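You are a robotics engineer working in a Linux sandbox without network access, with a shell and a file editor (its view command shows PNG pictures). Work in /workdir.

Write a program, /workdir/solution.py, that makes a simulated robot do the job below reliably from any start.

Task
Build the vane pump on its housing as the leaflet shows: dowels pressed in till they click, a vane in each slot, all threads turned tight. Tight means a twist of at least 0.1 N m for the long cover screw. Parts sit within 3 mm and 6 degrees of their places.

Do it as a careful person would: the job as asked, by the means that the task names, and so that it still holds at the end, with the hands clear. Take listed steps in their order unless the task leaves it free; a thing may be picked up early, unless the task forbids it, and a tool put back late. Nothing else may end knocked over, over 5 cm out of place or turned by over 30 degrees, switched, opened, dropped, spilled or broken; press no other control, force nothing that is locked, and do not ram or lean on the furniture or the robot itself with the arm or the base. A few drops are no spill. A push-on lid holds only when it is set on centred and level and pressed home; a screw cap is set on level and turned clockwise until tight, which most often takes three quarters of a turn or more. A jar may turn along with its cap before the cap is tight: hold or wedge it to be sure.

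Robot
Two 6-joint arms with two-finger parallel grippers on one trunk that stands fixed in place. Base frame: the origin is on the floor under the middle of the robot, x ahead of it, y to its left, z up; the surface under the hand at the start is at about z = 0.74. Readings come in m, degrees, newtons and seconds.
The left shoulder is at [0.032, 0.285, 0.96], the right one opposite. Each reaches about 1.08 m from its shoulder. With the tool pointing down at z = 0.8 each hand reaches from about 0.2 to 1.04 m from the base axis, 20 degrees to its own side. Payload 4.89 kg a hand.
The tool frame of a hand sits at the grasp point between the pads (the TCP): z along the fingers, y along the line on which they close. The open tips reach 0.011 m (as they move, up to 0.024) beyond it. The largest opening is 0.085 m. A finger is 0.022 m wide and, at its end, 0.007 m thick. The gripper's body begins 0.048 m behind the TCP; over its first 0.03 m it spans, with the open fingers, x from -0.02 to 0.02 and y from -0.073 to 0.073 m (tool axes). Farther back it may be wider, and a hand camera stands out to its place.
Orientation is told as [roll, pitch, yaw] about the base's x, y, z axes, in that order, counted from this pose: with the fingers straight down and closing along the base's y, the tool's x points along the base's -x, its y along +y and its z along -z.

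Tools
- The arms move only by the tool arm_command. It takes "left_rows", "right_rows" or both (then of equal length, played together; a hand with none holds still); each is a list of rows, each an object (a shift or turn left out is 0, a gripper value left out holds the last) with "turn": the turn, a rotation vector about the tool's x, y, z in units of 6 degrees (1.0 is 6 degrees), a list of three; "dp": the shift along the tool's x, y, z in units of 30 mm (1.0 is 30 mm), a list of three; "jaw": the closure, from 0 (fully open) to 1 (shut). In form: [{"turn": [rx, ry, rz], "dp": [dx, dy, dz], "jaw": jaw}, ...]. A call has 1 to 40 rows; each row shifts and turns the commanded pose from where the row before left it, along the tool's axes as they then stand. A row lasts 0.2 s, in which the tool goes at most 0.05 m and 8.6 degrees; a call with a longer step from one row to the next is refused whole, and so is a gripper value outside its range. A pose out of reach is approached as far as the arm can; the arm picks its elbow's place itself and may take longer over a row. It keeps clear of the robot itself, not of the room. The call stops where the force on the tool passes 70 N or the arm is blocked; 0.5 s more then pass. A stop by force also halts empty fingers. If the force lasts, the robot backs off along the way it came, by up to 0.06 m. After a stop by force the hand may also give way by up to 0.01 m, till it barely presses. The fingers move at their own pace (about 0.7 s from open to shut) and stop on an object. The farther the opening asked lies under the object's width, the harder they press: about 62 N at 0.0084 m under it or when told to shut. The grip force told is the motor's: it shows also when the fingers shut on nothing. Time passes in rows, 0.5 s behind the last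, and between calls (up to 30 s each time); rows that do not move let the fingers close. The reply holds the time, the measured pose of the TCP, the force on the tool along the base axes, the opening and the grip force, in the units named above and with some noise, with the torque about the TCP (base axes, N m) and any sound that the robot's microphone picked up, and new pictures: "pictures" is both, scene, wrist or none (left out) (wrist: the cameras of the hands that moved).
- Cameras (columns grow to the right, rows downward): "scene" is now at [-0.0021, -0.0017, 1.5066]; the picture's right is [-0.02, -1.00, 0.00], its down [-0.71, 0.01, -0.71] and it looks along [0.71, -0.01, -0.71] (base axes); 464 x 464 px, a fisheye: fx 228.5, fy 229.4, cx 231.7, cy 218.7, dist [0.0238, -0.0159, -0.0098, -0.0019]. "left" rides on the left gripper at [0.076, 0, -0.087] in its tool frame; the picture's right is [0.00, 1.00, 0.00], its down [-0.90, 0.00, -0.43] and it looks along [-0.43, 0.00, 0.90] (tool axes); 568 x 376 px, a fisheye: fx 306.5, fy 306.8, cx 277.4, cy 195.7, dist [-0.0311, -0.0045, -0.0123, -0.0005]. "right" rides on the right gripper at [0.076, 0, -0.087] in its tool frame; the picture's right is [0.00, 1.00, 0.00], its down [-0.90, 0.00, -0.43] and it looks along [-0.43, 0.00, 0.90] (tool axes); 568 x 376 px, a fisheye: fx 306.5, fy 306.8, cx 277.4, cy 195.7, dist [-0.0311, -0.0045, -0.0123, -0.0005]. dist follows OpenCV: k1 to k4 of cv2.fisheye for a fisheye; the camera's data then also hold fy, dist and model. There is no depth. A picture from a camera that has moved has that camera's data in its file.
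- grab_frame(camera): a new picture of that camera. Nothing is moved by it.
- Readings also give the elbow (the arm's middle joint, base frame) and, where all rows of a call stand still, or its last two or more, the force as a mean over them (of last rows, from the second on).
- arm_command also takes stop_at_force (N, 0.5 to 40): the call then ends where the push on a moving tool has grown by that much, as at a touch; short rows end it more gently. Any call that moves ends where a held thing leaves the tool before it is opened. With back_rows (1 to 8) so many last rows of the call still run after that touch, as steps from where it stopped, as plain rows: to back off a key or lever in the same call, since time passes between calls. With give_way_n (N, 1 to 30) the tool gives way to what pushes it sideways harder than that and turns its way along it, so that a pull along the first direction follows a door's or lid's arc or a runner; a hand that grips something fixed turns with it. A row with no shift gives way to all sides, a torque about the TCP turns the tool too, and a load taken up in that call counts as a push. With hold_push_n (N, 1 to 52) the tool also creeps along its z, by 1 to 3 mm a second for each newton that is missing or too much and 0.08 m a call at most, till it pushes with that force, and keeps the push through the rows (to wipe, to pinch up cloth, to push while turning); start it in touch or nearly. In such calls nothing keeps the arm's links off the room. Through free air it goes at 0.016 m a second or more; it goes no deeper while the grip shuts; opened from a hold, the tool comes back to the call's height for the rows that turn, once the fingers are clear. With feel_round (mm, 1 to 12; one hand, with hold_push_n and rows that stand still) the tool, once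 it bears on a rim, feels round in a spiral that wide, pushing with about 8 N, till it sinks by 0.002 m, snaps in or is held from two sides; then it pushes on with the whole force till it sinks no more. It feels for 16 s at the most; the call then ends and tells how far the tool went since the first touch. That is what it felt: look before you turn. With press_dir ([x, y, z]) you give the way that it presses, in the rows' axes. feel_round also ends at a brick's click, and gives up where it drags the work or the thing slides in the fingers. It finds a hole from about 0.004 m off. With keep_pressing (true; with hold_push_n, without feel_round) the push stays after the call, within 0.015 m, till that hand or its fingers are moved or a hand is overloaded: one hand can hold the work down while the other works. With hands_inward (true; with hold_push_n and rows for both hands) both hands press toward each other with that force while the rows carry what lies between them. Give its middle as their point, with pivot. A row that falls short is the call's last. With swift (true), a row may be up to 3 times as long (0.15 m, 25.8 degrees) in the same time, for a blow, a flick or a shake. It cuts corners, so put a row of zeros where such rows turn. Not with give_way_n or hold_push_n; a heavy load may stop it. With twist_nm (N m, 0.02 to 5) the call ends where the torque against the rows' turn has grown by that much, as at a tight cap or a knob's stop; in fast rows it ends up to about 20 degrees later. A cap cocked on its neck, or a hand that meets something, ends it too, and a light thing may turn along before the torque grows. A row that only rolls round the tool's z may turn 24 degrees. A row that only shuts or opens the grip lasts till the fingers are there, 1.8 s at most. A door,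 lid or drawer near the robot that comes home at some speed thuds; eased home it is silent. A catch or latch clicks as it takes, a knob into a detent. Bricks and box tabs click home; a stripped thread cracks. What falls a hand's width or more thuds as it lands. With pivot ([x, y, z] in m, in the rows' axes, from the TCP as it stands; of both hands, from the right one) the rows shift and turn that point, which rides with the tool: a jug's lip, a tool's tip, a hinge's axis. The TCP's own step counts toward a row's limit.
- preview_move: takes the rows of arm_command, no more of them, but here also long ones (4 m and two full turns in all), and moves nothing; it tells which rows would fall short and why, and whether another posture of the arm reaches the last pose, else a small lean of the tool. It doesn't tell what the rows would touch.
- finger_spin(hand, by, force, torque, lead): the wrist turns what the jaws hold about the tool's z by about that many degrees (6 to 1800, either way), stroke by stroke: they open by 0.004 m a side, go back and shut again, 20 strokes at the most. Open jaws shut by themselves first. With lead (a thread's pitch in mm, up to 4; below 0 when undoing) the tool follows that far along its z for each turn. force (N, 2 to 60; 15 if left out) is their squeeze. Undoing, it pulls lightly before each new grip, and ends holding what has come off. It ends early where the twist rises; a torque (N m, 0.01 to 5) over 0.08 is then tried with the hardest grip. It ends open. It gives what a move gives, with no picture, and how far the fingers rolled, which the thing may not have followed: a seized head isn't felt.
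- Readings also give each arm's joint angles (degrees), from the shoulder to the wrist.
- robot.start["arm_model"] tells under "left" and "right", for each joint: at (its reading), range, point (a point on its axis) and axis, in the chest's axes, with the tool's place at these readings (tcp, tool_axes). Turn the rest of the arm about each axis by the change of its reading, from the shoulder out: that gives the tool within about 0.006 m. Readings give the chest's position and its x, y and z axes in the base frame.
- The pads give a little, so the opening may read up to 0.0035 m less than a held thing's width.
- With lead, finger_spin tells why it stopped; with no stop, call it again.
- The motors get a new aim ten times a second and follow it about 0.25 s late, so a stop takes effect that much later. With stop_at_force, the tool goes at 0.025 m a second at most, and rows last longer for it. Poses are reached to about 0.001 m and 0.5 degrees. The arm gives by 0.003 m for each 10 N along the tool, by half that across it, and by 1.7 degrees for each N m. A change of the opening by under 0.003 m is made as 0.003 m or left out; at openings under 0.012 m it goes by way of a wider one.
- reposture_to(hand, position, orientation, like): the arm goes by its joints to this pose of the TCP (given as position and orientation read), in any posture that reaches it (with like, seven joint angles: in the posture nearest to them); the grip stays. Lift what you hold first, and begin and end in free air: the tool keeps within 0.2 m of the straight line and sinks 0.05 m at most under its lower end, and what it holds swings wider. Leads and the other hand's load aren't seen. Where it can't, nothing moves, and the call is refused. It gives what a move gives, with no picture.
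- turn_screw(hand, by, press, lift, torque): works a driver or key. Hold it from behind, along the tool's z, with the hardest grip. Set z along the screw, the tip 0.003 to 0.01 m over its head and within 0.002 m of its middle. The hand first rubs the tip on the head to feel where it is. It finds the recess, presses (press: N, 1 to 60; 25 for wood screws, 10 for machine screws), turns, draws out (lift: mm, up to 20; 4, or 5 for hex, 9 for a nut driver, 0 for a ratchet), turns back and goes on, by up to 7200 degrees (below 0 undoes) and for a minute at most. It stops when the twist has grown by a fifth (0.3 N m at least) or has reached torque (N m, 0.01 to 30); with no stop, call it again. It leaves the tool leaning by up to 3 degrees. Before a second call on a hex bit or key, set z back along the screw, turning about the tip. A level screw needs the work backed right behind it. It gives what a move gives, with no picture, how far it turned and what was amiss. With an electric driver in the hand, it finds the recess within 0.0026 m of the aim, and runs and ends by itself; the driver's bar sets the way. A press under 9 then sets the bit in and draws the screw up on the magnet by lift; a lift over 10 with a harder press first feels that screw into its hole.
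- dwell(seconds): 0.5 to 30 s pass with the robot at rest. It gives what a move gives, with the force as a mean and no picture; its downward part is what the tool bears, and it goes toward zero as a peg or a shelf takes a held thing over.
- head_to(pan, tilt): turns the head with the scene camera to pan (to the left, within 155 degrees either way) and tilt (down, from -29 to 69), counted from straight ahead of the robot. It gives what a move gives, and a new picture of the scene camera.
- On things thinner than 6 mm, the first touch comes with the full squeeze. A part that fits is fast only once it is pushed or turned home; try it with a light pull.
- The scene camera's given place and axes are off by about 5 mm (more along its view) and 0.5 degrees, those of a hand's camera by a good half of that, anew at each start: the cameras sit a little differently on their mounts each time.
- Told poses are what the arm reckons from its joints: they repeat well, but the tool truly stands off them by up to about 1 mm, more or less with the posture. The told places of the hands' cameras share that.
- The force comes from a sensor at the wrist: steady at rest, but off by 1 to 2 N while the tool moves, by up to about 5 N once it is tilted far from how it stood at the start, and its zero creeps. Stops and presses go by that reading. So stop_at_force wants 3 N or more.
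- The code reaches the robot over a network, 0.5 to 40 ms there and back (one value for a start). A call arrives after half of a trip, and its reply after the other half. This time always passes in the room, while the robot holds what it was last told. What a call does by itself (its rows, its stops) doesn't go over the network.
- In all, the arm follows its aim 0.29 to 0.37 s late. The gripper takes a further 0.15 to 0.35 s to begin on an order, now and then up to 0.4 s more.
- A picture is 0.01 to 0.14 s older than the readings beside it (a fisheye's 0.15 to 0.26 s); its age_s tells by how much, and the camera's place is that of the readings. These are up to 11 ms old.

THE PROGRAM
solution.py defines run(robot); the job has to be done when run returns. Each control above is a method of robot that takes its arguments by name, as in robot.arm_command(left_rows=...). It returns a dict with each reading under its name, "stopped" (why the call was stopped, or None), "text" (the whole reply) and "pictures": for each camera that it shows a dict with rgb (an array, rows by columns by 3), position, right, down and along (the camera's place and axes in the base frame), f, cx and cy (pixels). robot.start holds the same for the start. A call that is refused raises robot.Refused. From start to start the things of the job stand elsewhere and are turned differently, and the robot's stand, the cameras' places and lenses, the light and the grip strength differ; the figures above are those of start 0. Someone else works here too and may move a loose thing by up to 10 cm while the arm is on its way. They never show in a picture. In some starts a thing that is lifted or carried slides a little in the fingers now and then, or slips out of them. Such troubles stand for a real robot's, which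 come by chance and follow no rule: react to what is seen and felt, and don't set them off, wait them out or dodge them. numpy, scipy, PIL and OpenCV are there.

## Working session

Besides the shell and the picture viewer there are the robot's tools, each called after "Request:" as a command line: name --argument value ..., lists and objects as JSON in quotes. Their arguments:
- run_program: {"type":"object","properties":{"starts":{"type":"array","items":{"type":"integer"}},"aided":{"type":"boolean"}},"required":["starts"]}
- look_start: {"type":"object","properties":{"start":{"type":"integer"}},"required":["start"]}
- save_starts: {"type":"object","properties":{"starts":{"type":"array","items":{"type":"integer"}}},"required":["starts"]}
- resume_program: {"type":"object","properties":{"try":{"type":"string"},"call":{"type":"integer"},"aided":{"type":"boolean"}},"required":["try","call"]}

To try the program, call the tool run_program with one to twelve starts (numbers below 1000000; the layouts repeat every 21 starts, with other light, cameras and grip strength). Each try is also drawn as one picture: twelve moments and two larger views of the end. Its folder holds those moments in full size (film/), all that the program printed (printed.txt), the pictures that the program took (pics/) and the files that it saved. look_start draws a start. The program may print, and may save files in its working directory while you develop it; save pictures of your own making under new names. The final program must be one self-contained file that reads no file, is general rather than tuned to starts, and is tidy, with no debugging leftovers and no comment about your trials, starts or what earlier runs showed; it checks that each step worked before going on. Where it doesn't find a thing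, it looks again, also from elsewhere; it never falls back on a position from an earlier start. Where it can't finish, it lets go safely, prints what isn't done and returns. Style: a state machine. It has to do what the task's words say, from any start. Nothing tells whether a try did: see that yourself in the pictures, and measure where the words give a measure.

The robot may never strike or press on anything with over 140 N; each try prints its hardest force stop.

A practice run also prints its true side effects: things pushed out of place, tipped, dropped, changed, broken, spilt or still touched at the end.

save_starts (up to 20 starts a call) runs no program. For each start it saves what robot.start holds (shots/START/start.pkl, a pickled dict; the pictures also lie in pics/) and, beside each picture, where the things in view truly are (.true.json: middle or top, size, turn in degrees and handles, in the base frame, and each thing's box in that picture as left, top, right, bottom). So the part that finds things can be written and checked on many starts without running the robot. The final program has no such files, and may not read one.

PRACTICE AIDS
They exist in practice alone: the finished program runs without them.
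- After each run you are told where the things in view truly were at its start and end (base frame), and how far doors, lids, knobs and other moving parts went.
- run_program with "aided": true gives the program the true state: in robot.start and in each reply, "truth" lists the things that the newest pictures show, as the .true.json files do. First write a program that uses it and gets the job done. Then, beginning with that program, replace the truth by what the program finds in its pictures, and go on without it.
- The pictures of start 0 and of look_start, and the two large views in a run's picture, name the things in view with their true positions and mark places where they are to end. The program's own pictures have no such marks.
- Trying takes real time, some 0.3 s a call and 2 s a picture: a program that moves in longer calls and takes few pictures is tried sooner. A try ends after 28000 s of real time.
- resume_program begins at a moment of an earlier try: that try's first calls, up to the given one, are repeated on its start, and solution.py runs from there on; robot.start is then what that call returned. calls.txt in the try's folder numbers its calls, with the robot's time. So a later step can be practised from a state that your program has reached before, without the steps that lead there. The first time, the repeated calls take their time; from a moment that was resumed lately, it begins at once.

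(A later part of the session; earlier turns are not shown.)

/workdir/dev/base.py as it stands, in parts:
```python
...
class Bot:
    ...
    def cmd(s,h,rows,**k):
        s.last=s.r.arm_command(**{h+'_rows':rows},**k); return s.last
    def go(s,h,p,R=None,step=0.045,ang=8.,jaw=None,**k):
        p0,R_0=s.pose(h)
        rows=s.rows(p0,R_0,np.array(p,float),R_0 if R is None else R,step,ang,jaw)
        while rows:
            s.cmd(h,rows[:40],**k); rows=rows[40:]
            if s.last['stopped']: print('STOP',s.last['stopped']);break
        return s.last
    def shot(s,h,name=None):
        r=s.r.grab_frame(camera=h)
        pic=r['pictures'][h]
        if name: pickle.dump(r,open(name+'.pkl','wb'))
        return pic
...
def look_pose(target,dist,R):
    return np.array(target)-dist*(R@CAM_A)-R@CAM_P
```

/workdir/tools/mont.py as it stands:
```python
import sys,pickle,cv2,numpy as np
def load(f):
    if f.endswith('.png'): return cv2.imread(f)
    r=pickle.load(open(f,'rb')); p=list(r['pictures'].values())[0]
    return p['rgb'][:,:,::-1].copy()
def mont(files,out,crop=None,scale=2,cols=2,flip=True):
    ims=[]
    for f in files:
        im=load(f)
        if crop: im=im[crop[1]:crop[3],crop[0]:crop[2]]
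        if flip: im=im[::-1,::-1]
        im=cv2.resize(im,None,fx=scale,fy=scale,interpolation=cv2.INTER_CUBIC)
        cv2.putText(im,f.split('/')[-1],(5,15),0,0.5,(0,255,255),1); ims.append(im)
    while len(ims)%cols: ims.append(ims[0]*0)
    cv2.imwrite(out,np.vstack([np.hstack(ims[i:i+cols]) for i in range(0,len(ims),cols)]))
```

View /workdir/view/a.png

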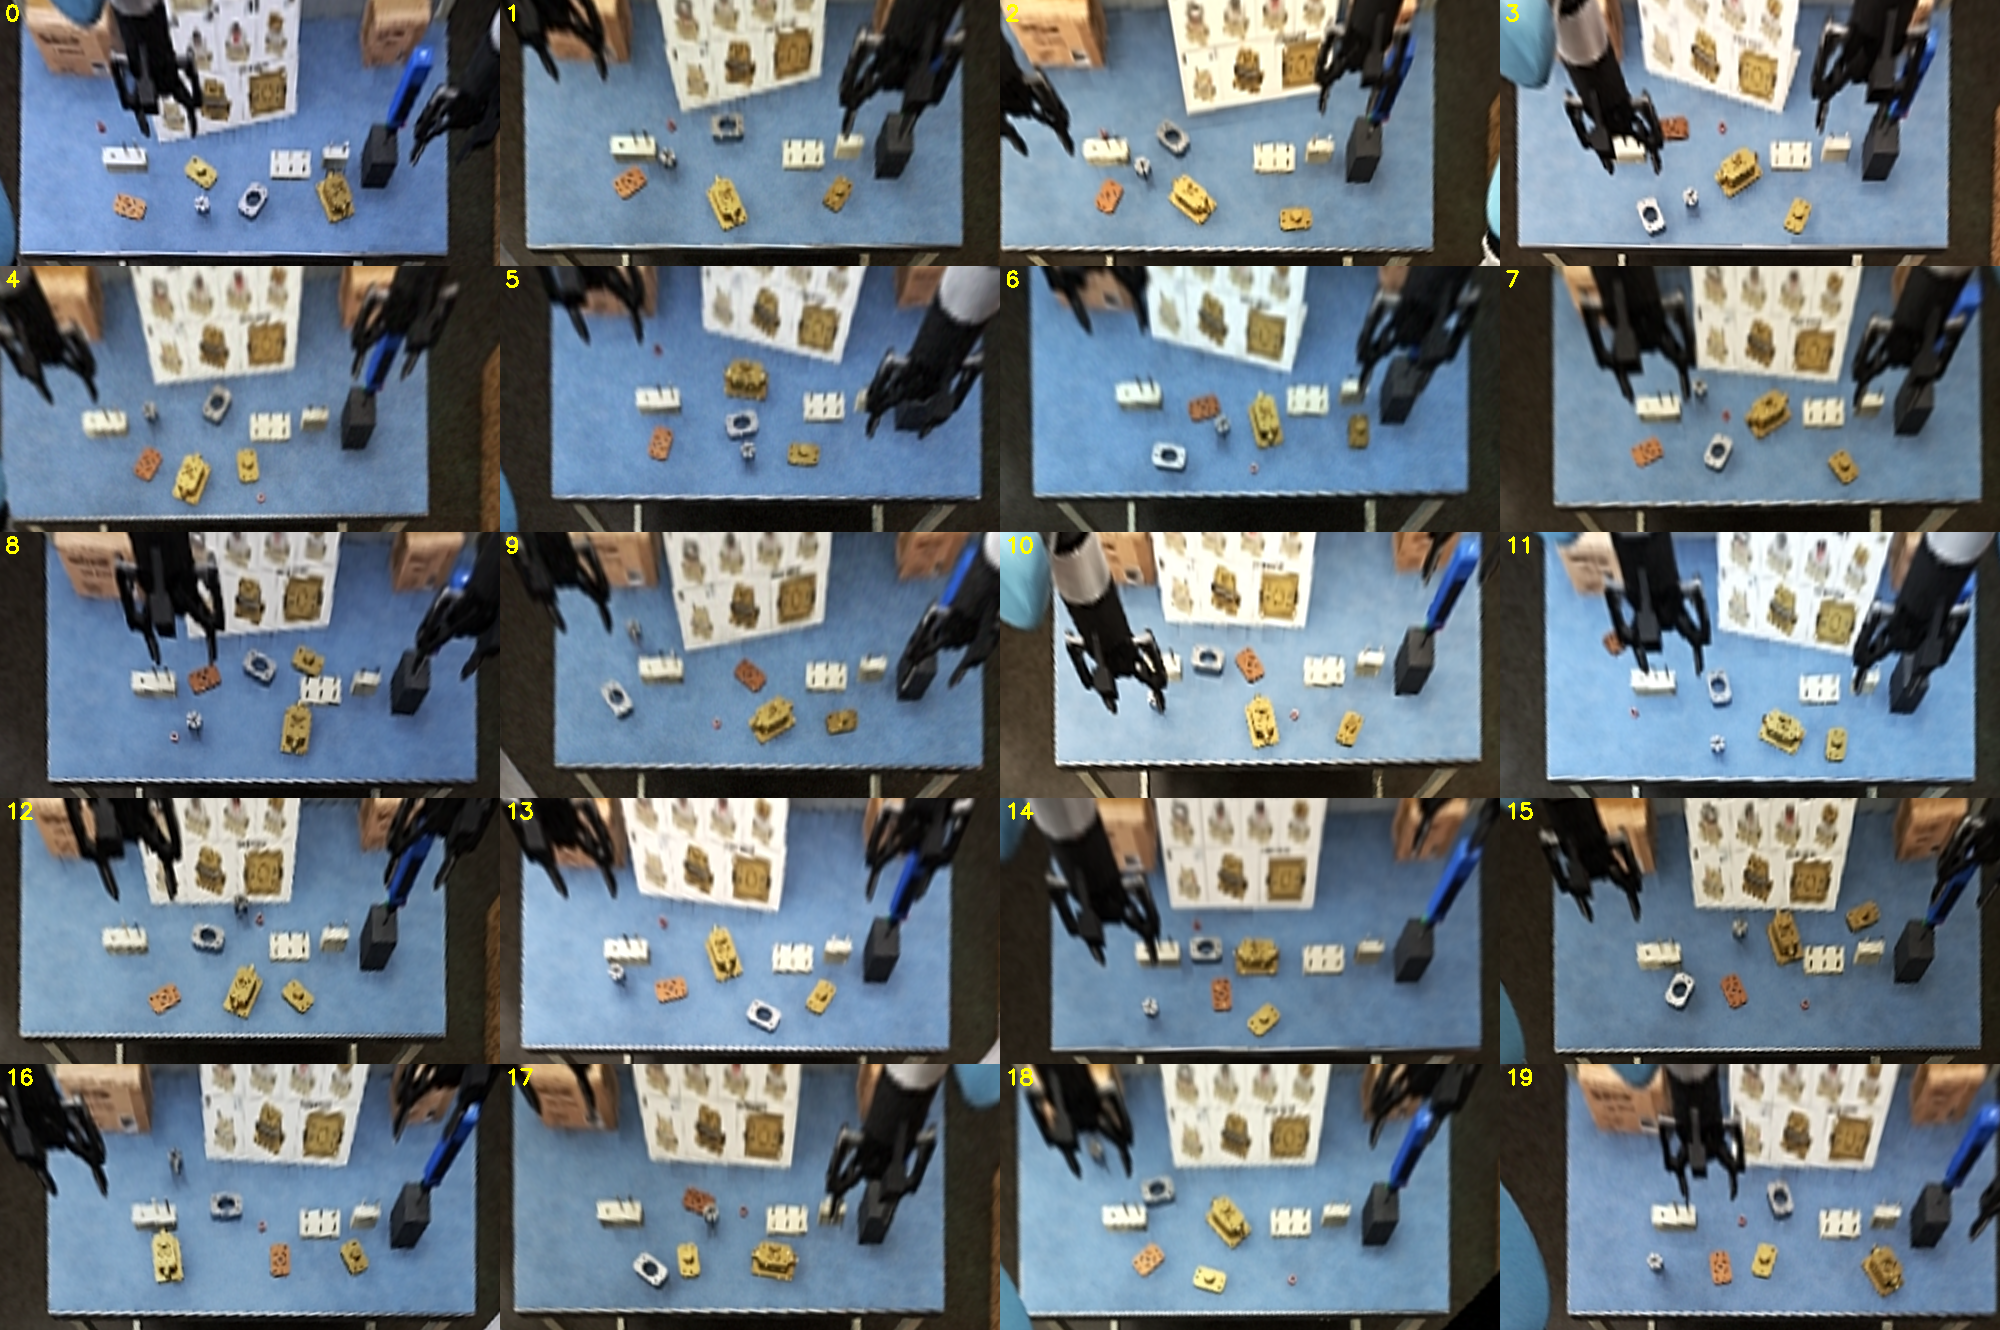

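```bash
cd /workdir; cat > tools/kin.py <<'E'
import numpy as np
from scipy.spatial.transform import Rotation as Rot
R0=np.diag([-1.,1.,-1.])
def ori2R(o): return Rot.from_euler('xyz',o,degrees=True).as_matrix()@R0
def down(yaw=0,pitch=0,roll=0): return Rot.from_euler('z',yaw,degrees=True).as_matrix()@Rot.from_euler('y',pitch,degrees=True).as_matrix()@Rot.from_euler('x',roll,degrees=True).as_matrix()@R0
def stretch(h,p,R):
    s=1 if h=='left' else -1
    W=np.asarray(p)-0.242*R[:,2]-np.array([0.06,0.42*s,0.96])
    r=np.hypot(W[0],W[1]); a=np.arctan2(W[1],W[0])+s*np.arcsin(0.134/r)
    fw=np.array([np.cos(a),np.sin(a),0]); a4=np.array([-np.sin(a),np.cos(a),0])
    a5=np.cross(R[:,2],a4); a5/=np.linalg.norm(a5)
    w=W-0.1*a5
    return np.hypot(w@fw,w[2]), np.degrees(a)
E
python3 -c "
import sys;sys.path.insert(0,'tools')
from kin import *
for h,p,o,el in [('left',[0.647,0.1597,1.0022],[0,0,0],85.7),('right',[0.5972,-0.3796,0.9962],[0,0,0],103.6),('left',[0.9704,0.15,0.9298],[0.1,-40.1,0.1],56.7),('left',[0.8837,0.3512,0.8317],[-0.2,20.1,-0.1],0),('left',[0.9498,0.4087,0.8287],[0,6.5,0.1],0),('left',[1.0326,0.036,0.9912],[0,-44.9,0],0),('right',[0.8634,-0.1463,0.8216],[0.3,16.3,0],0)]:
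    print(stretch(h,p,ori2R(o)), np.sqrt(.425**2+.392**2+2*.425*.392*np.cos(np.radians(el))))
"
cat dev/base.py > solution.py; cat >> solution.py <<'E'
def run(robot):
    b=Bot(robot); h='right'
    def pr(t):
        L=b.last; print(t,L['time'],L[h+'_position'],L[h+'_orientation'],L[h+'_contact_force'],L[h+'_opening'],L[h+'_gripper_force'],L['stopped'])
    b.go(h,[0.70,-0.25,0.9],down()); pr('go')
    for i in range(3): b.cmd(h,[{}]); pr('zero')
    for d in [0.1,0.1,0.1,0.1,-0.1,-0.1,-0.1,-0.1,0.3,0.3,-0.3,-0.3,1,1,-1,-1]:
        b.cmd(h,[{'dp':[0,d/30,0]}]); pr('dy %g'%d)
    for d in [0.2,0.2,0.2,-0.2,-0.2,-0.2,1,-1]:
        b.cmd(h,[{'dp':[d/30,0,0]}]); pr('dx %g'%d)
    for d in [0.2,0.2,0.2,-0.2,-0.2,-0.2,1,-1]:
        b.cmd(h,[{'turn':[0,0,d/6]}]); pr('rz %g'%d)
    def fine(p,R):
        for i in range(3):
            b.go(h,p,R); pr(' fine')
    H=np.array([0.76,-0.256,0.774])
    k=0
    for yaw,pitch,d in [(0,0,0.13),(60,0,0.13),(120,0,0.13),(160,0,0.13),(60,0,0.2),(0,0,0.2),(-60,0,0.13),(-120,0,0.13),(-150,0,0.13),(-60,0,0.2),(0,-15,0.15),(0,15,0.15)]:
        R=down(yaw,pitch); p=H+[0,0,d-0.087]
        if pitch: p=look_pose(H,d,R)
        b.go(h,p,R); b.cmd(h,[{}]); pr('view'); b.shot(h,'hv%02d'%k); k+=1
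    b.go(h,[0.68,-0.12,0.80],down())
    for j in [0,0.2,0.4,0.6,0.8,0.9,1.0]:
        b.cmd(h,[{'jaw':j}]); pr('jaw %g'%j); b.cmd(h,[{}]); pr(''); b.shot(h,'jaw%02d'%(j*10))
    b.go(h,[0.68,-0.12,0.74],step=0.003,stop_at_force=4); pr('touch'); print(b.last['text'])
    b.cmd(h,[{},{},{}]); pr('rest')
    b.go(h,[0.68,-0.12,0.78]); 
    for j in [0.3,0.0]:
        b.cmd(h,[{'jaw':j}])
        b.go(h,[0.68,-0.12,0.74],step=0.001,stop_at_force=4); pr('touch')
        b.go(h,[0.68,-0.12,0.78]); 
    b.go(h,[0.68,-0.12,0.86]); 
    R=down(22); b.go(h,[0.76,-0.256,0.86],R); fine([0.76,-0.256,0.80],R); b.go(h,[0.76,-0.256,0.772],R)
    b.cmd(h,[{'jaw':1}]); pr('grip'); b.cmd(h,[{},{},{}]); pr('rest')
    b.go(h,[0.76,-0.256,0.83],R); b.cmd(h,[{},{},{}]); pr('lift'); b.shot(h,'hlift')
    b.go(h,[0.67,-0.12,0.83],down(80)); b.go(h,[0.67,-0.12,0.78]); pr('over')
    b.go(h,[0.67,-0.12,0.76],step=0.002,stop_at_force=6); pr('down')
    b.cmd(h,[{'jaw':0}]); pr('open'); b.go(h,[0.67,-0.12,0.86]); b.shot(h,'hset')
E
```

```text
(np.float64(0.5996174649109728), np.float64(-11.869349020761009)) 0.5993929527267837
(np.float64(0.5052703837551997), np.float64(-10.10209360365885)) 0.5059047814700085
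(np.float64(0.7191171678800993), np.float64(-10.113139688117368)) 0.7191824545669738
(np.float64(0.8165100531238287), np.float64(4.178673664902405)) 0.817
(np.float64(0.816970872123379), np.float64(7.697335101685685)) 0.817
(np.float64(0.8174500666375792), np.float64(-16.922002654809656)) 0.817
(np.float64(0.8160396076559359), np.float64(8.92223615606915)) 0.817
```

Request:
run_program --starts '[0]' --aided true

```text
start 0: the program ran to its end; ended at 123 s after 120 calls; force stops 0; side effects: none; picture: runs/005_start0/film.png
truly, at the start (base frame, m): vane pump housing middle [0.76, -0.256, 0.757], turned -158.0 degrees; lip seal middle [0.979, 0.449, 0.744], turned 163.0 degrees; bronze port plate middle [0.737, 0.361, 0.744], turned -107.0 degrees; cam ring middle [0.747, -0.01, 0.75], turned -33.0 degrees; slotted rotor middle [0.715, 0.138, 0.765], turned 98.0 degrees; carbon vane middle [0.84, -0.08, 0.754], turned 0.0 degrees; carbon vane middle [0.84, -0.12, 0.754], turned 0.0 degrees; carbon vane middle [0.84, -0.16, 0.754], turned 0.0 degrees; carbon vane middle [0.88, -0.08, 0.754], turned 0.0 degrees; carbon vane middle [0.88, -0.12, 0.754], turned 0.0 degrees; carbon vane middle [0.88, -0.16, 0.754], turned 0.0 degrees; vane pump cover middle [0.838, 0.147, 0.752], turned -127.0 degrees; stepped dowel middle [0.87, 0.358, 0.776], turned -90.0 degrees; stepped dowel middle [0.87, 0.324, 0.776], turned -90.0 degrees; long cover screw middle [0.87, -0.23, 0.768], turned -90.0 degrees; long cover screw middle [0.87, -0.27, 0.768], turned -90.0 degrees
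truly, at the end (base frame, m): vane pump housing middle [0.671, -0.12, 0.757], turned -100.0 degrees; bronze port plate middle [0.737, 0.361, 0.744], turned -107.0 degrees; cam ring middle [0.747, -0.01, 0.75], turned -33.0 degrees; slotted rotor middle [0.715, 0.138, 0.765], turned 98.0 degrees; carbon vane middle [0.84, -0.08, 0.754], turned 0.0 degrees; carbon vane middle [0.84, -0.12, 0.754], turned 0.0 degrees; carbon vane middle [0.84, -0.16, 0.754], turned 0.0 degrees; carbon vane middle [0.88, -0.08, 0.754], turned 0.0 degrees; carbon vane middle [0.88, -0.12, 0.754], turned 0.0 degrees; carbon vane middle [0.88, -0.16, 0.754], turned 0.0 degrees; vane pump cover middle [0.838, 0.147, 0.752], turned -127.0 degrees; long cover screw middle [0.87, -0.23, 0.768], turned -90.0 degrees; long cover screw middle [0.87, -0.27, 0.768], turned -90.0 degrees; electric cross screwdriver middle [0.85, -0.371, 0.899], turned 0.0 degrees; way bar (green end pushed in: it drives in; red: o middle [0.85, -0.376, 0.848], slid to 0.005 (shut -0.005, open 0.005); electric cross screwdriver shaft middle [0.85, -0.37, 0.795], turned to 0.0 degrees (shut 0.0, open 360.0)
truly, parts that move: electric cross screwdriver shaft turns from 0 (shut) to 360 (open) degrees: 0 at the start, 0 to 0 on the way, 0 at the end; way bar (green end pushed in: it drives in; red: o slides from -5 (shut) to 5 (open) mm: 5 at the start, 5 to 5 on the way, 5 at the end
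per_force: 49.9
right_joint angles: [14.6, 42.7, 0.0, 90.1, 132.7, 90.1, 14.7]
right_elbow: [0.3368, -0.3398, 1.2729]
right joints allow a turn about the tool's z of: [160.0, -190.0]
chest position: [0.0, -0.0002, 0.9598]
chest axes: [[1.0, 0.0, 0.0], [0.0, 1.0, 0.0], [0.0, 0.0, 1.0]]
head pan, tilt: [-1.2, 44.9]
stopped in row 14 (right hand): the force on the tool changed by as much as was asked; the commanded pose now lies on the row's line, as far along as the tool got
rest 86.5 [0.68, -0.1198, 0.7643] [-0.1, 0.0, -0.1] [0.2, -0.8, 1.0] 0.0 49.8 None
STOP stopped in row 23 (right hand): the force on the tool changed by as much as was asked; the commanded pose now lies on the row's line, as far along as the tool got
touch 94.1 [0.6793, -0.1206, 0.7593] [-0.1, 0.0, -0.1] [0.6, 0.0, 1.1] 0.06 0.2 stopped in row 23 (right hand): the force on the tool changed by as much as was asked; the commanded pose now lies on the row's line, as far along as the tool got
STOP stopped in row 32 (right hand): the force on the tool changed by as much as was asked; the commanded pose now lies on the row's line, as far along as the tool got
touch 103.3 [0.6809, -0.1196, 0.7514] [-0.1, 0.0, -0.1] [0.9, 0.0, 1.8] 0.0852 0.3 stopped in row 32 (right hand): the force on the tool changed by as much as was asked; the commanded pose now lies on the row's line, as far along as the tool got
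 fine 107.6 [0.7603, -0.2561, 0.8] [-0.3, 0.0, 22.1] [0.0, 0.4, 0.3] 0.0852 0.1 None
 fine 108.4 [0.7604, -0.256, 0.8001] [0.1, -0.3, 21.6] [0.4, -0.9, 0.3] 0.0852 0.1 None
 fine 109.2 [0.7598, -0.2563, 0.8] [-0.2, 0.4, 22.1] [0.7, -0.5, -0.2] 0.0852 0.0 None
grip 112.1 [0.7597, -0.2556, 0.7719] [0.0, -0.3, 22.1] [2.9, -1.8, 0.7] 0.058 62.8 None
rest 113.3 [0.7595, -0.2557, 0.7717] [0.0, -0.3, 22.1] [-1.9, 1.4, 0.0] 0.058 61.6 None
lift 115.6 [0.7606, -0.256, 0.8295] [0.2, 0.1, 22.1] [0.1, -0.4, -15.4] 0.058 61.5 None
over 118.8 [0.6702, -0.1195, 0.78] [0.1, 0.2, 79.8] [0.2, -1.1, -14.0] 0.058 62.1 None
STOP stopped in row 8 (right hand): the force on the tool changed by as much as was asked; the commanded pose now lies on the row's line, as far along as the tool got
down 120.9 [0.6703, -0.1199, 0.7716] [0.1, -0.1, 79.8] [0.0, -0.2, -10.3] 0.058 61.2 stopped in row 8 (right hand): the force on the tool changed by as much as was asked; the commanded pose now lies on the row's line, as far along as the tool got
open 122.2 [0.6702, -0.1198, 0.7721] [-0.1, 0.1, 79.9] [-0.2, -0.3, 0.5] 0.0852 0.1 None
```

```bash
cd /workdir; cut -c1-200 runs/005_start0/printed.txt | head -100; python3 -c "
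import sys;sys.path.insert(0,'tools')
from mont import *
d='runs/005_start0/'
mont([d+'hv%02d.pkl'%i for i in range(12)],'view/a.png',scale=1,cols=3,flip=False)
mont([d+n+'.pkl' for n in ['jaw00','jaw02','jaw04','jaw06','jaw08','jaw09','jaw10','hlift','hset']],'view/b.png',scale=1,cols=3,flip=False)
"
```

```text
go 1.6 [0.7001, -0.2498, 0.9002] [-0.2, 0.2, 0.1] [-0.5, -0.5, 0.7] 0.0852 0.0 None
zero 2.5 [0.7, -0.2501, 0.9002] [-0.1, 0.1, 0.1] [-0.5, -0.6, 0.4] 0.0852 0.1 None
zero 3.3 [0.7, -0.2501, 0.9002] [-0.1, 0.1, 0.1] [-0.3, -1.0, 0.3] 0.0852 0.1 None
zero 4.1 [0.7, -0.2501, 0.9002] [-0.1, 0.1, 0.1] [-0.3, -0.7, 0.7] 0.0852 0.1 None
dy 0.1 4.9 [0.7, -0.2501, 0.9002] [-0.1, 0.1, 0.1] [-0.3, -1.1, 0.3] 0.0852 0.0 None
dy 0.1 5.8 [0.7, -0.2501, 0.9002] [-0.1, 0.1, 0.1] [0.0, -0.6, 0.4] 0.0852 0.0 None
dy 0.1 6.6 [0.7, -0.2501, 0.9002] [-0.1, 0.1, 0.1] [-0.2, -1.1, 0.4] 0.0852 0.0 None
dy 0.1 7.4 [0.7, -0.2501, 0.9002] [-0.1, 0.1, 0.1] [-0.3, -1.0, 0.3] 0.0852 0.0 None
dy -0.1 8.2 [0.7, -0.2501, 0.9002] [-0.1, 0.1, 0.1] [-0.4, -0.8, 0.6] 0.0852 0.1 None
dy -0.1 9.1 [0.7, -0.2501, 0.9002] [-0.1, 0.1, 0.1] [-0.2, -1.1, 0.3] 0.0852 0.1 None
dy -0.1 9.9 [0.7, -0.2501, 0.9002] [-0.1, 0.1, 0.1] [-0.3, -0.6, 0.5] 0.0852 0.1 None
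dy -0.1 10.7 [0.7, -0.2501, 0.9002] [-0.1, 0.1, 0.1] [-0.3, -0.8, 0.4] 0.0852 0.1 None
dy 0.3 11.5 [0.7, -0.2501, 0.9002] [-0.1, 0.1, 0.1] [-0.2, -0.8, 0.4] 0.0852 0.1 None
dy 0.3 12.3 [0.6998, -0.2492, 0.9002] [-0.1, 0.1, 0.1] [-0.9, -1.2, 0.6] 0.0852 0.1 None
dy -0.3 13.2 [0.6998, -0.2493, 0.9002] [-0.1, 0.1, 0.1] [-0.4, -1.2, 0.5] 0.0852 0.0 None
dy -0.3 14.0 [0.6999, -0.2504, 0.9002] [-0.1, 0.1, 0.1] [-0.5, -0.4, 0.7] 0.0852 0.1 None
dy 1 14.8 [0.6999, -0.2493, 0.9001] [-0.1, 0.1, 0.1] [0.1, 0.0, 0.5] 0.0852 0.1 None
dy 1 15.6 [0.6999, -0.248, 0.9002] [-0.1, 0.1, 0.1] [-0.2, -0.2, 0.5] 0.0852 0.1 None
dy -1 16.4 [0.7001, -0.2491, 0.9001] [-0.1, 0.1, 0.1] [-0.5, -0.3, -0.2] 0.0852 0.0 None
dy -1 17.3 [0.7, -0.2503, 0.9001] [-0.1, 0.1, 0.1] [-0.1, -0.5, 0.3] 0.0852 0.0 None
dx 0.2 18.1 [0.7, -0.2502, 0.9001] [-0.1, 0.1, 0.1] [-0.1, -0.6, 0.0] 0.0852 0.1 None
dx 0.2 18.9 [0.7, -0.2502, 0.9001] [-0.1, 0.1, 0.1] [-0.1, -0.7, 0.3] 0.0852 0.1 None
dx 0.2 19.7 [0.7, -0.2502, 0.9001] [-0.1, 0.1, 0.1] [-0.2, -0.5, 0.1] 0.0852 0.0 None
dx -0.2 20.6 [0.7, -0.2502, 0.9001] [-0.1, 0.1, 0.1] [-0.1, -0.5, 0.0] 0.0852 0.1 None
dx -0.2 21.4 [0.7, -0.2502, 0.9001] [-0.1, 0.1, 0.1] [0.0, -0.8, -0.1] 0.0852 0.1 None
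dx -0.2 22.2 [0.6999, -0.2502, 0.9001] [-0.1, 0.1, 0.1] [0.2, -0.7, 0.1] 0.0852 0.1 None
dx 1 23.0 [0.6989, -0.25, 0.9001] [-0.1, 0.1, 0.1] [0.1, -0.9, -0.2] 0.0852 0.0 None
dx -1 23.9 [0.7002, -0.2502, 0.9001] [-0.1, 0.1, 0.1] [-0.6, -0.6, 0.2] 0.0852 0.1 None
rz 0.2 24.7 [0.7002, -0.2502, 0.9001] [-0.1, 0.1, 0.1] [-0.7, -0.6, 0.3] 0.0852 0.0 None
rz 0.2 25.5 [0.7002, -0.2502, 0.9001] [-0.1, 0.1, -0.4] [-0.2, -0.3, -0.2] 0.0852 0.1 None
rz 0.2 26.3 [0.7002, -0.2502, 0.9001] [-0.1, 0.1, -0.4] [0.0, -0.1, -0.2] 0.0852 0.2 None
rz -0.2 27.1 [0.7002, -0.2502, 0.9001] [-0.1, 0.1, -0.4] [0.0, -0.6, -0.3] 0.0852 0.1 None
rz -0.2 28.0 [0.7002, -0.2502, 0.9001] [-0.1, 0.1, -0.4] [0.0, -0.1, -0.1] 0.0852 0.2 None
rz -0.2 28.8 [0.7002, -0.2502, 0.9001] [-0.1, 0.1, 0.1] [0.6, -0.3, -0.1] 0.0852 0.1 None
rz 1 29.6 [0.7002, -0.2502, 0.9001] [-0.1, 0.1, -0.9] [0.7, -0.5, 0.2] 0.0852 0.1 None
rz -1 30.4 [0.7002, -0.2502, 0.9001] [-0.1, 0.1, 0.2] [0.6, -0.1, -0.6] 0.0852 0.1 None
view 32.6 [0.7599, -0.2556, 0.8164] [-0.1, -0.1, -0.4] [0.0, 0.0, 0.3] 0.0852 0.1 None
view 35.6 [0.76, -0.2555, 0.8178] [0.1, -0.1, 60.2] [-0.7, 0.3, 0.4] 0.0852 0.0 None
view 38.7 [0.7598, -0.2565, 0.8164] [-0.1, -0.1, 119.9] [0.4, 0.0, -0.3] 0.0852 0.1 None
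view 41.4 [0.76, -0.2566, 0.8176] [0.0, -0.2, 159.8] [0.8, -0.4, 0.4] 0.0852 0.1 None
view 45.4 [0.7602, -0.2557, 0.8866] [-0.4, 0.1, 60.1] [0.6, -0.7, 0.3] 0.0852 0.0 None
view 48.5 [0.7602, -0.2556, 0.8864] [0.0, 0.0, 0.3] [0.6, -0.4, 0.5] 0.0852 0.1 None
view 51.5 [0.7595, -0.2564, 0.8171] [-0.3, 0.2, -60.0] [1.2, 0.1, -0.2] 0.0852 0.0 None
view 54.6 [0.7598, -0.2558, 0.8171] [0.0, 0.0, -120.2] [0.0, 0.1, -0.1] 0.0852 0.1 None
view 56.8 [0.7601, -0.2558, 0.817] [0.1, 0.0, -149.9] [1.2, 0.4, 0.4] 0.0852 0.1 None
view 60.7 [0.76, -0.2563, 0.8862] [0.5, 0.2, -60.2] [-0.1, 0.0, 0.2] 0.0852 0.0 None
view 63.8 [0.7588, -0.2559, 0.8245] [-0.3, -14.6, 0.1] [0.9, -0.6, 0.4] 0.0852 0.0 None
view 66.2 [0.7845, -0.256, 0.8178] [0.2, 14.7, 0.1] [-0.2, 0.5, 0.3] 0.0852 0.0 None
jaw 0 68.6 [0.6794, -0.1203, 0.7999] [-0.1, 0.0, -0.1] [0.0, -0.1, -0.1] 0.0852 0.1 None
 69.4 [0.6794, -0.1204, 0.7999] [-0.1, 0.0, -0.1] [0.2, -0.2, -0.2] 0.0852 0.1 None
jaw 0.2 70.9 [0.6794, -0.1203, 0.7999] [-0.1, 0.0, -0.1] [0.3, -0.4, 0.0] 0.0684 0.0 None
 71.7 [0.6794, -0.1204, 0.7999] [-0.1, 0.0, -0.1] [0.2, -0.2, -0.2] 0.0684 0.1 None
jaw 0.4 72.9 [0.6794, -0.1204, 0.7999] [-0.1, 0.0, -0.1] [0.0, -0.3, -0.1] 0.0512 0.1 None
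 73.7 [0.6794, -0.1203, 0.7999] [-0.1, 0.0, -0.1] [0.0, -0.4, -0.2] 0.0512 0.0 None
jaw 0.6 75.0 [0.6794, -0.1204, 0.7999] [-0.1, 0.0, -0.1] [-0.1, -0.1, -0.1] 0.034 0.0 None
 75.8 [0.6794, -0.1203, 0.7999] [-0.1, 0.0, -0.1] [0.1, -0.3, 0.0] 0.034 0.0 None
jaw 0.8 77.0 [0.6794, -0.1203, 0.7999] [-0.1, 0.0, -0.1] [0.0, 0.0, -0.1] 0.0172 0.0 None
 77.8 [0.6794, -0.1204, 0.7999] [-0.1, 0.0, -0.1] [0.1, -0.2, -0.1] 0.0172 0.2 None
jaw 0.9 79.1 [0.6794, -0.1203, 0.7999] [-0.1, 0.0, -0.1] [0.2, -0.3, -0.1] 0.0084 0.0 None
 79.9 [0.6794, -0.1204, 0.7999] [-0.1, 0.0, -0.1] [-0.1, -0.1, -0.3] 0.0084 0.1 None
jaw 1 81.1 [0.6794, -0.1204, 0.7999] [-0.1, 0.0, -0.1] [0.0, -0.2, 0.0] 0.0 49.6 None
 82.0 [0.6794, -0.1203, 0.7999] [-0.1, 0.0, -0.1] [0.0, -0.4, 0.0] 0.0 50.0 None
STOP stopped in row 14 (right hand): the force on the tool changed by as much as was asked; the commanded pose now lies on the row's line, as far along as the tool got
touch 85.3 [0.6801, -0.1198, 0.7643] [-0.1, 0.0, -0.1] [0.3, -0.7, 1.2] 0.0 49.9 stopped in row 14 (right hand): the force on the tool changed by as much as was asked; the commanded pose now lies on t
time: 85.3
left_position: [0.6471, 0.1597, 1.0021]
left_orientation: [0.0, 0.0, 0.0]
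left_contact_force: [0.1, 0.2, -0.1]
left_wrist_torque: [-0.06, 0.02, 0.0]
left_opening: 0.0852
left_gripper_force: 0.0
left_joint angles: [11.8, 21.0, 0.0, 85.7, 106.7, 90.0, 11.8]
left_elbow: [0.2078, 0.382, 1.357]
right_position: [0.6801, -0.1198, 0.7643]
right_orientation: [-0.1, 0.0, -0.1]
right_contact_force: [0.3, -0.7, 1.2]
right_wrist_torque: [0.12, 0.0, 0.01]
right_opening: 0.0
right_gripper_force: 49.9
right_joint angles: [14.6, 42.7, 0.0, 90.1, 132.7, 90.1, 14.7]
right_elbow: [0.3368, -0.3398, 1.2729]
right joints allow a turn about the tool's z of: [160.0, -190.0]
chest position: [0.0, -0.0002, 0.9598]
chest axes: [[1.0, 0.0, 0.0], [0.0, 1.0, 0.0], [0.0, 0.0, 1.0]]
head pan, tilt: [-1.2, 44.9]
stopped in row 14 (right hand): the force on the tool changed by as much as was asked; the commanded pose now lies on the row's line, as far along as the tool got
rest 86.5 [0.68, -0.1198, 0.7643] [-0.1, 0.0, -0.1] [0.2, -0.8, 1.0] 0.0 49.8 None
STOP stopped in row 23 (right hand): the force on the tool changed by as much as was asked; the commanded pose now lies on the row's line, as far along as the tool got
touch 94.1 [0.6793, -0.1206, 0.7593] [-0.1, 0.0, -0.1] [0.6, 0.0, 1.1] 0.06 0.2 stopped in row 23 (right hand): the force on the tool changed by as much as was asked; the commanded pose now lies on th
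STOP stopped in row 32 (right hand): the force on the tool changed by as much as was asked; the commanded pose now lies on the row's line, as far along as the tool got
touch 103.3 [0.6809, -0.1196, 0.7514] [-0.1, 0.0, -0.1] [0.9, 0.0, 1.8] 0.0852 0.3 stopped in row 32 (right hand): the force on the tool changed by as much as was asked; the commanded pose now lies on
 fine 107.6 [0.7603, -0.2561, 0.8] [-0.3, 0.0, 22.1] [0.0, 0.4, 0.3] 0.0852 0.1 None
 fine 108.4 [0.7604, -0.256, 0.8001] [0.1, -0.3, 21.6] [0.4, -0.9, 0.3] 0.0852 0.1 None
 fine 109.2 [0.7598, -0.2563, 0.8] [-0.2, 0.4, 22.1] [0.7, -0.5, -0.2] 0.0852 0.0 None
grip 112.1 [0.7597, -0.2556, 0.7719] [0.0, -0.3, 22.1] [2.9, -1.8, 0.7] 0.058 62.8 None
rest 113.3 [0.7595, -0.2557, 0.7717] [0.0, -0.3, 22.1] [-1.9, 1.4, 0.0] 0.058 61.6 None
lift 115.6 [0.7606, -0.256, 0.8295] [0.2, 0.1, 22.1] [0.1, -0.4, -15.4] 0.058 61.5 None
over 118.8 [0.6702, -0.1195, 0.78] [0.1, 0.2, 79.8] [0.2, -1.1, -14.0] 0.058 62.1 None
STOP stopped in row 8 (right hand): the force on the tool changed by as much as was asked; the commanded pose now lies on the row's line, as far along as the tool got
down 120.9 [0.6703, -0.1199, 0.7716] [0.1, -0.1, 79.8] [0.0, -0.2, -10.3] 0.058 61.2 stopped in row 8 (right hand): the force on the tool changed by as much as was asked; the commanded pose now lies o
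```

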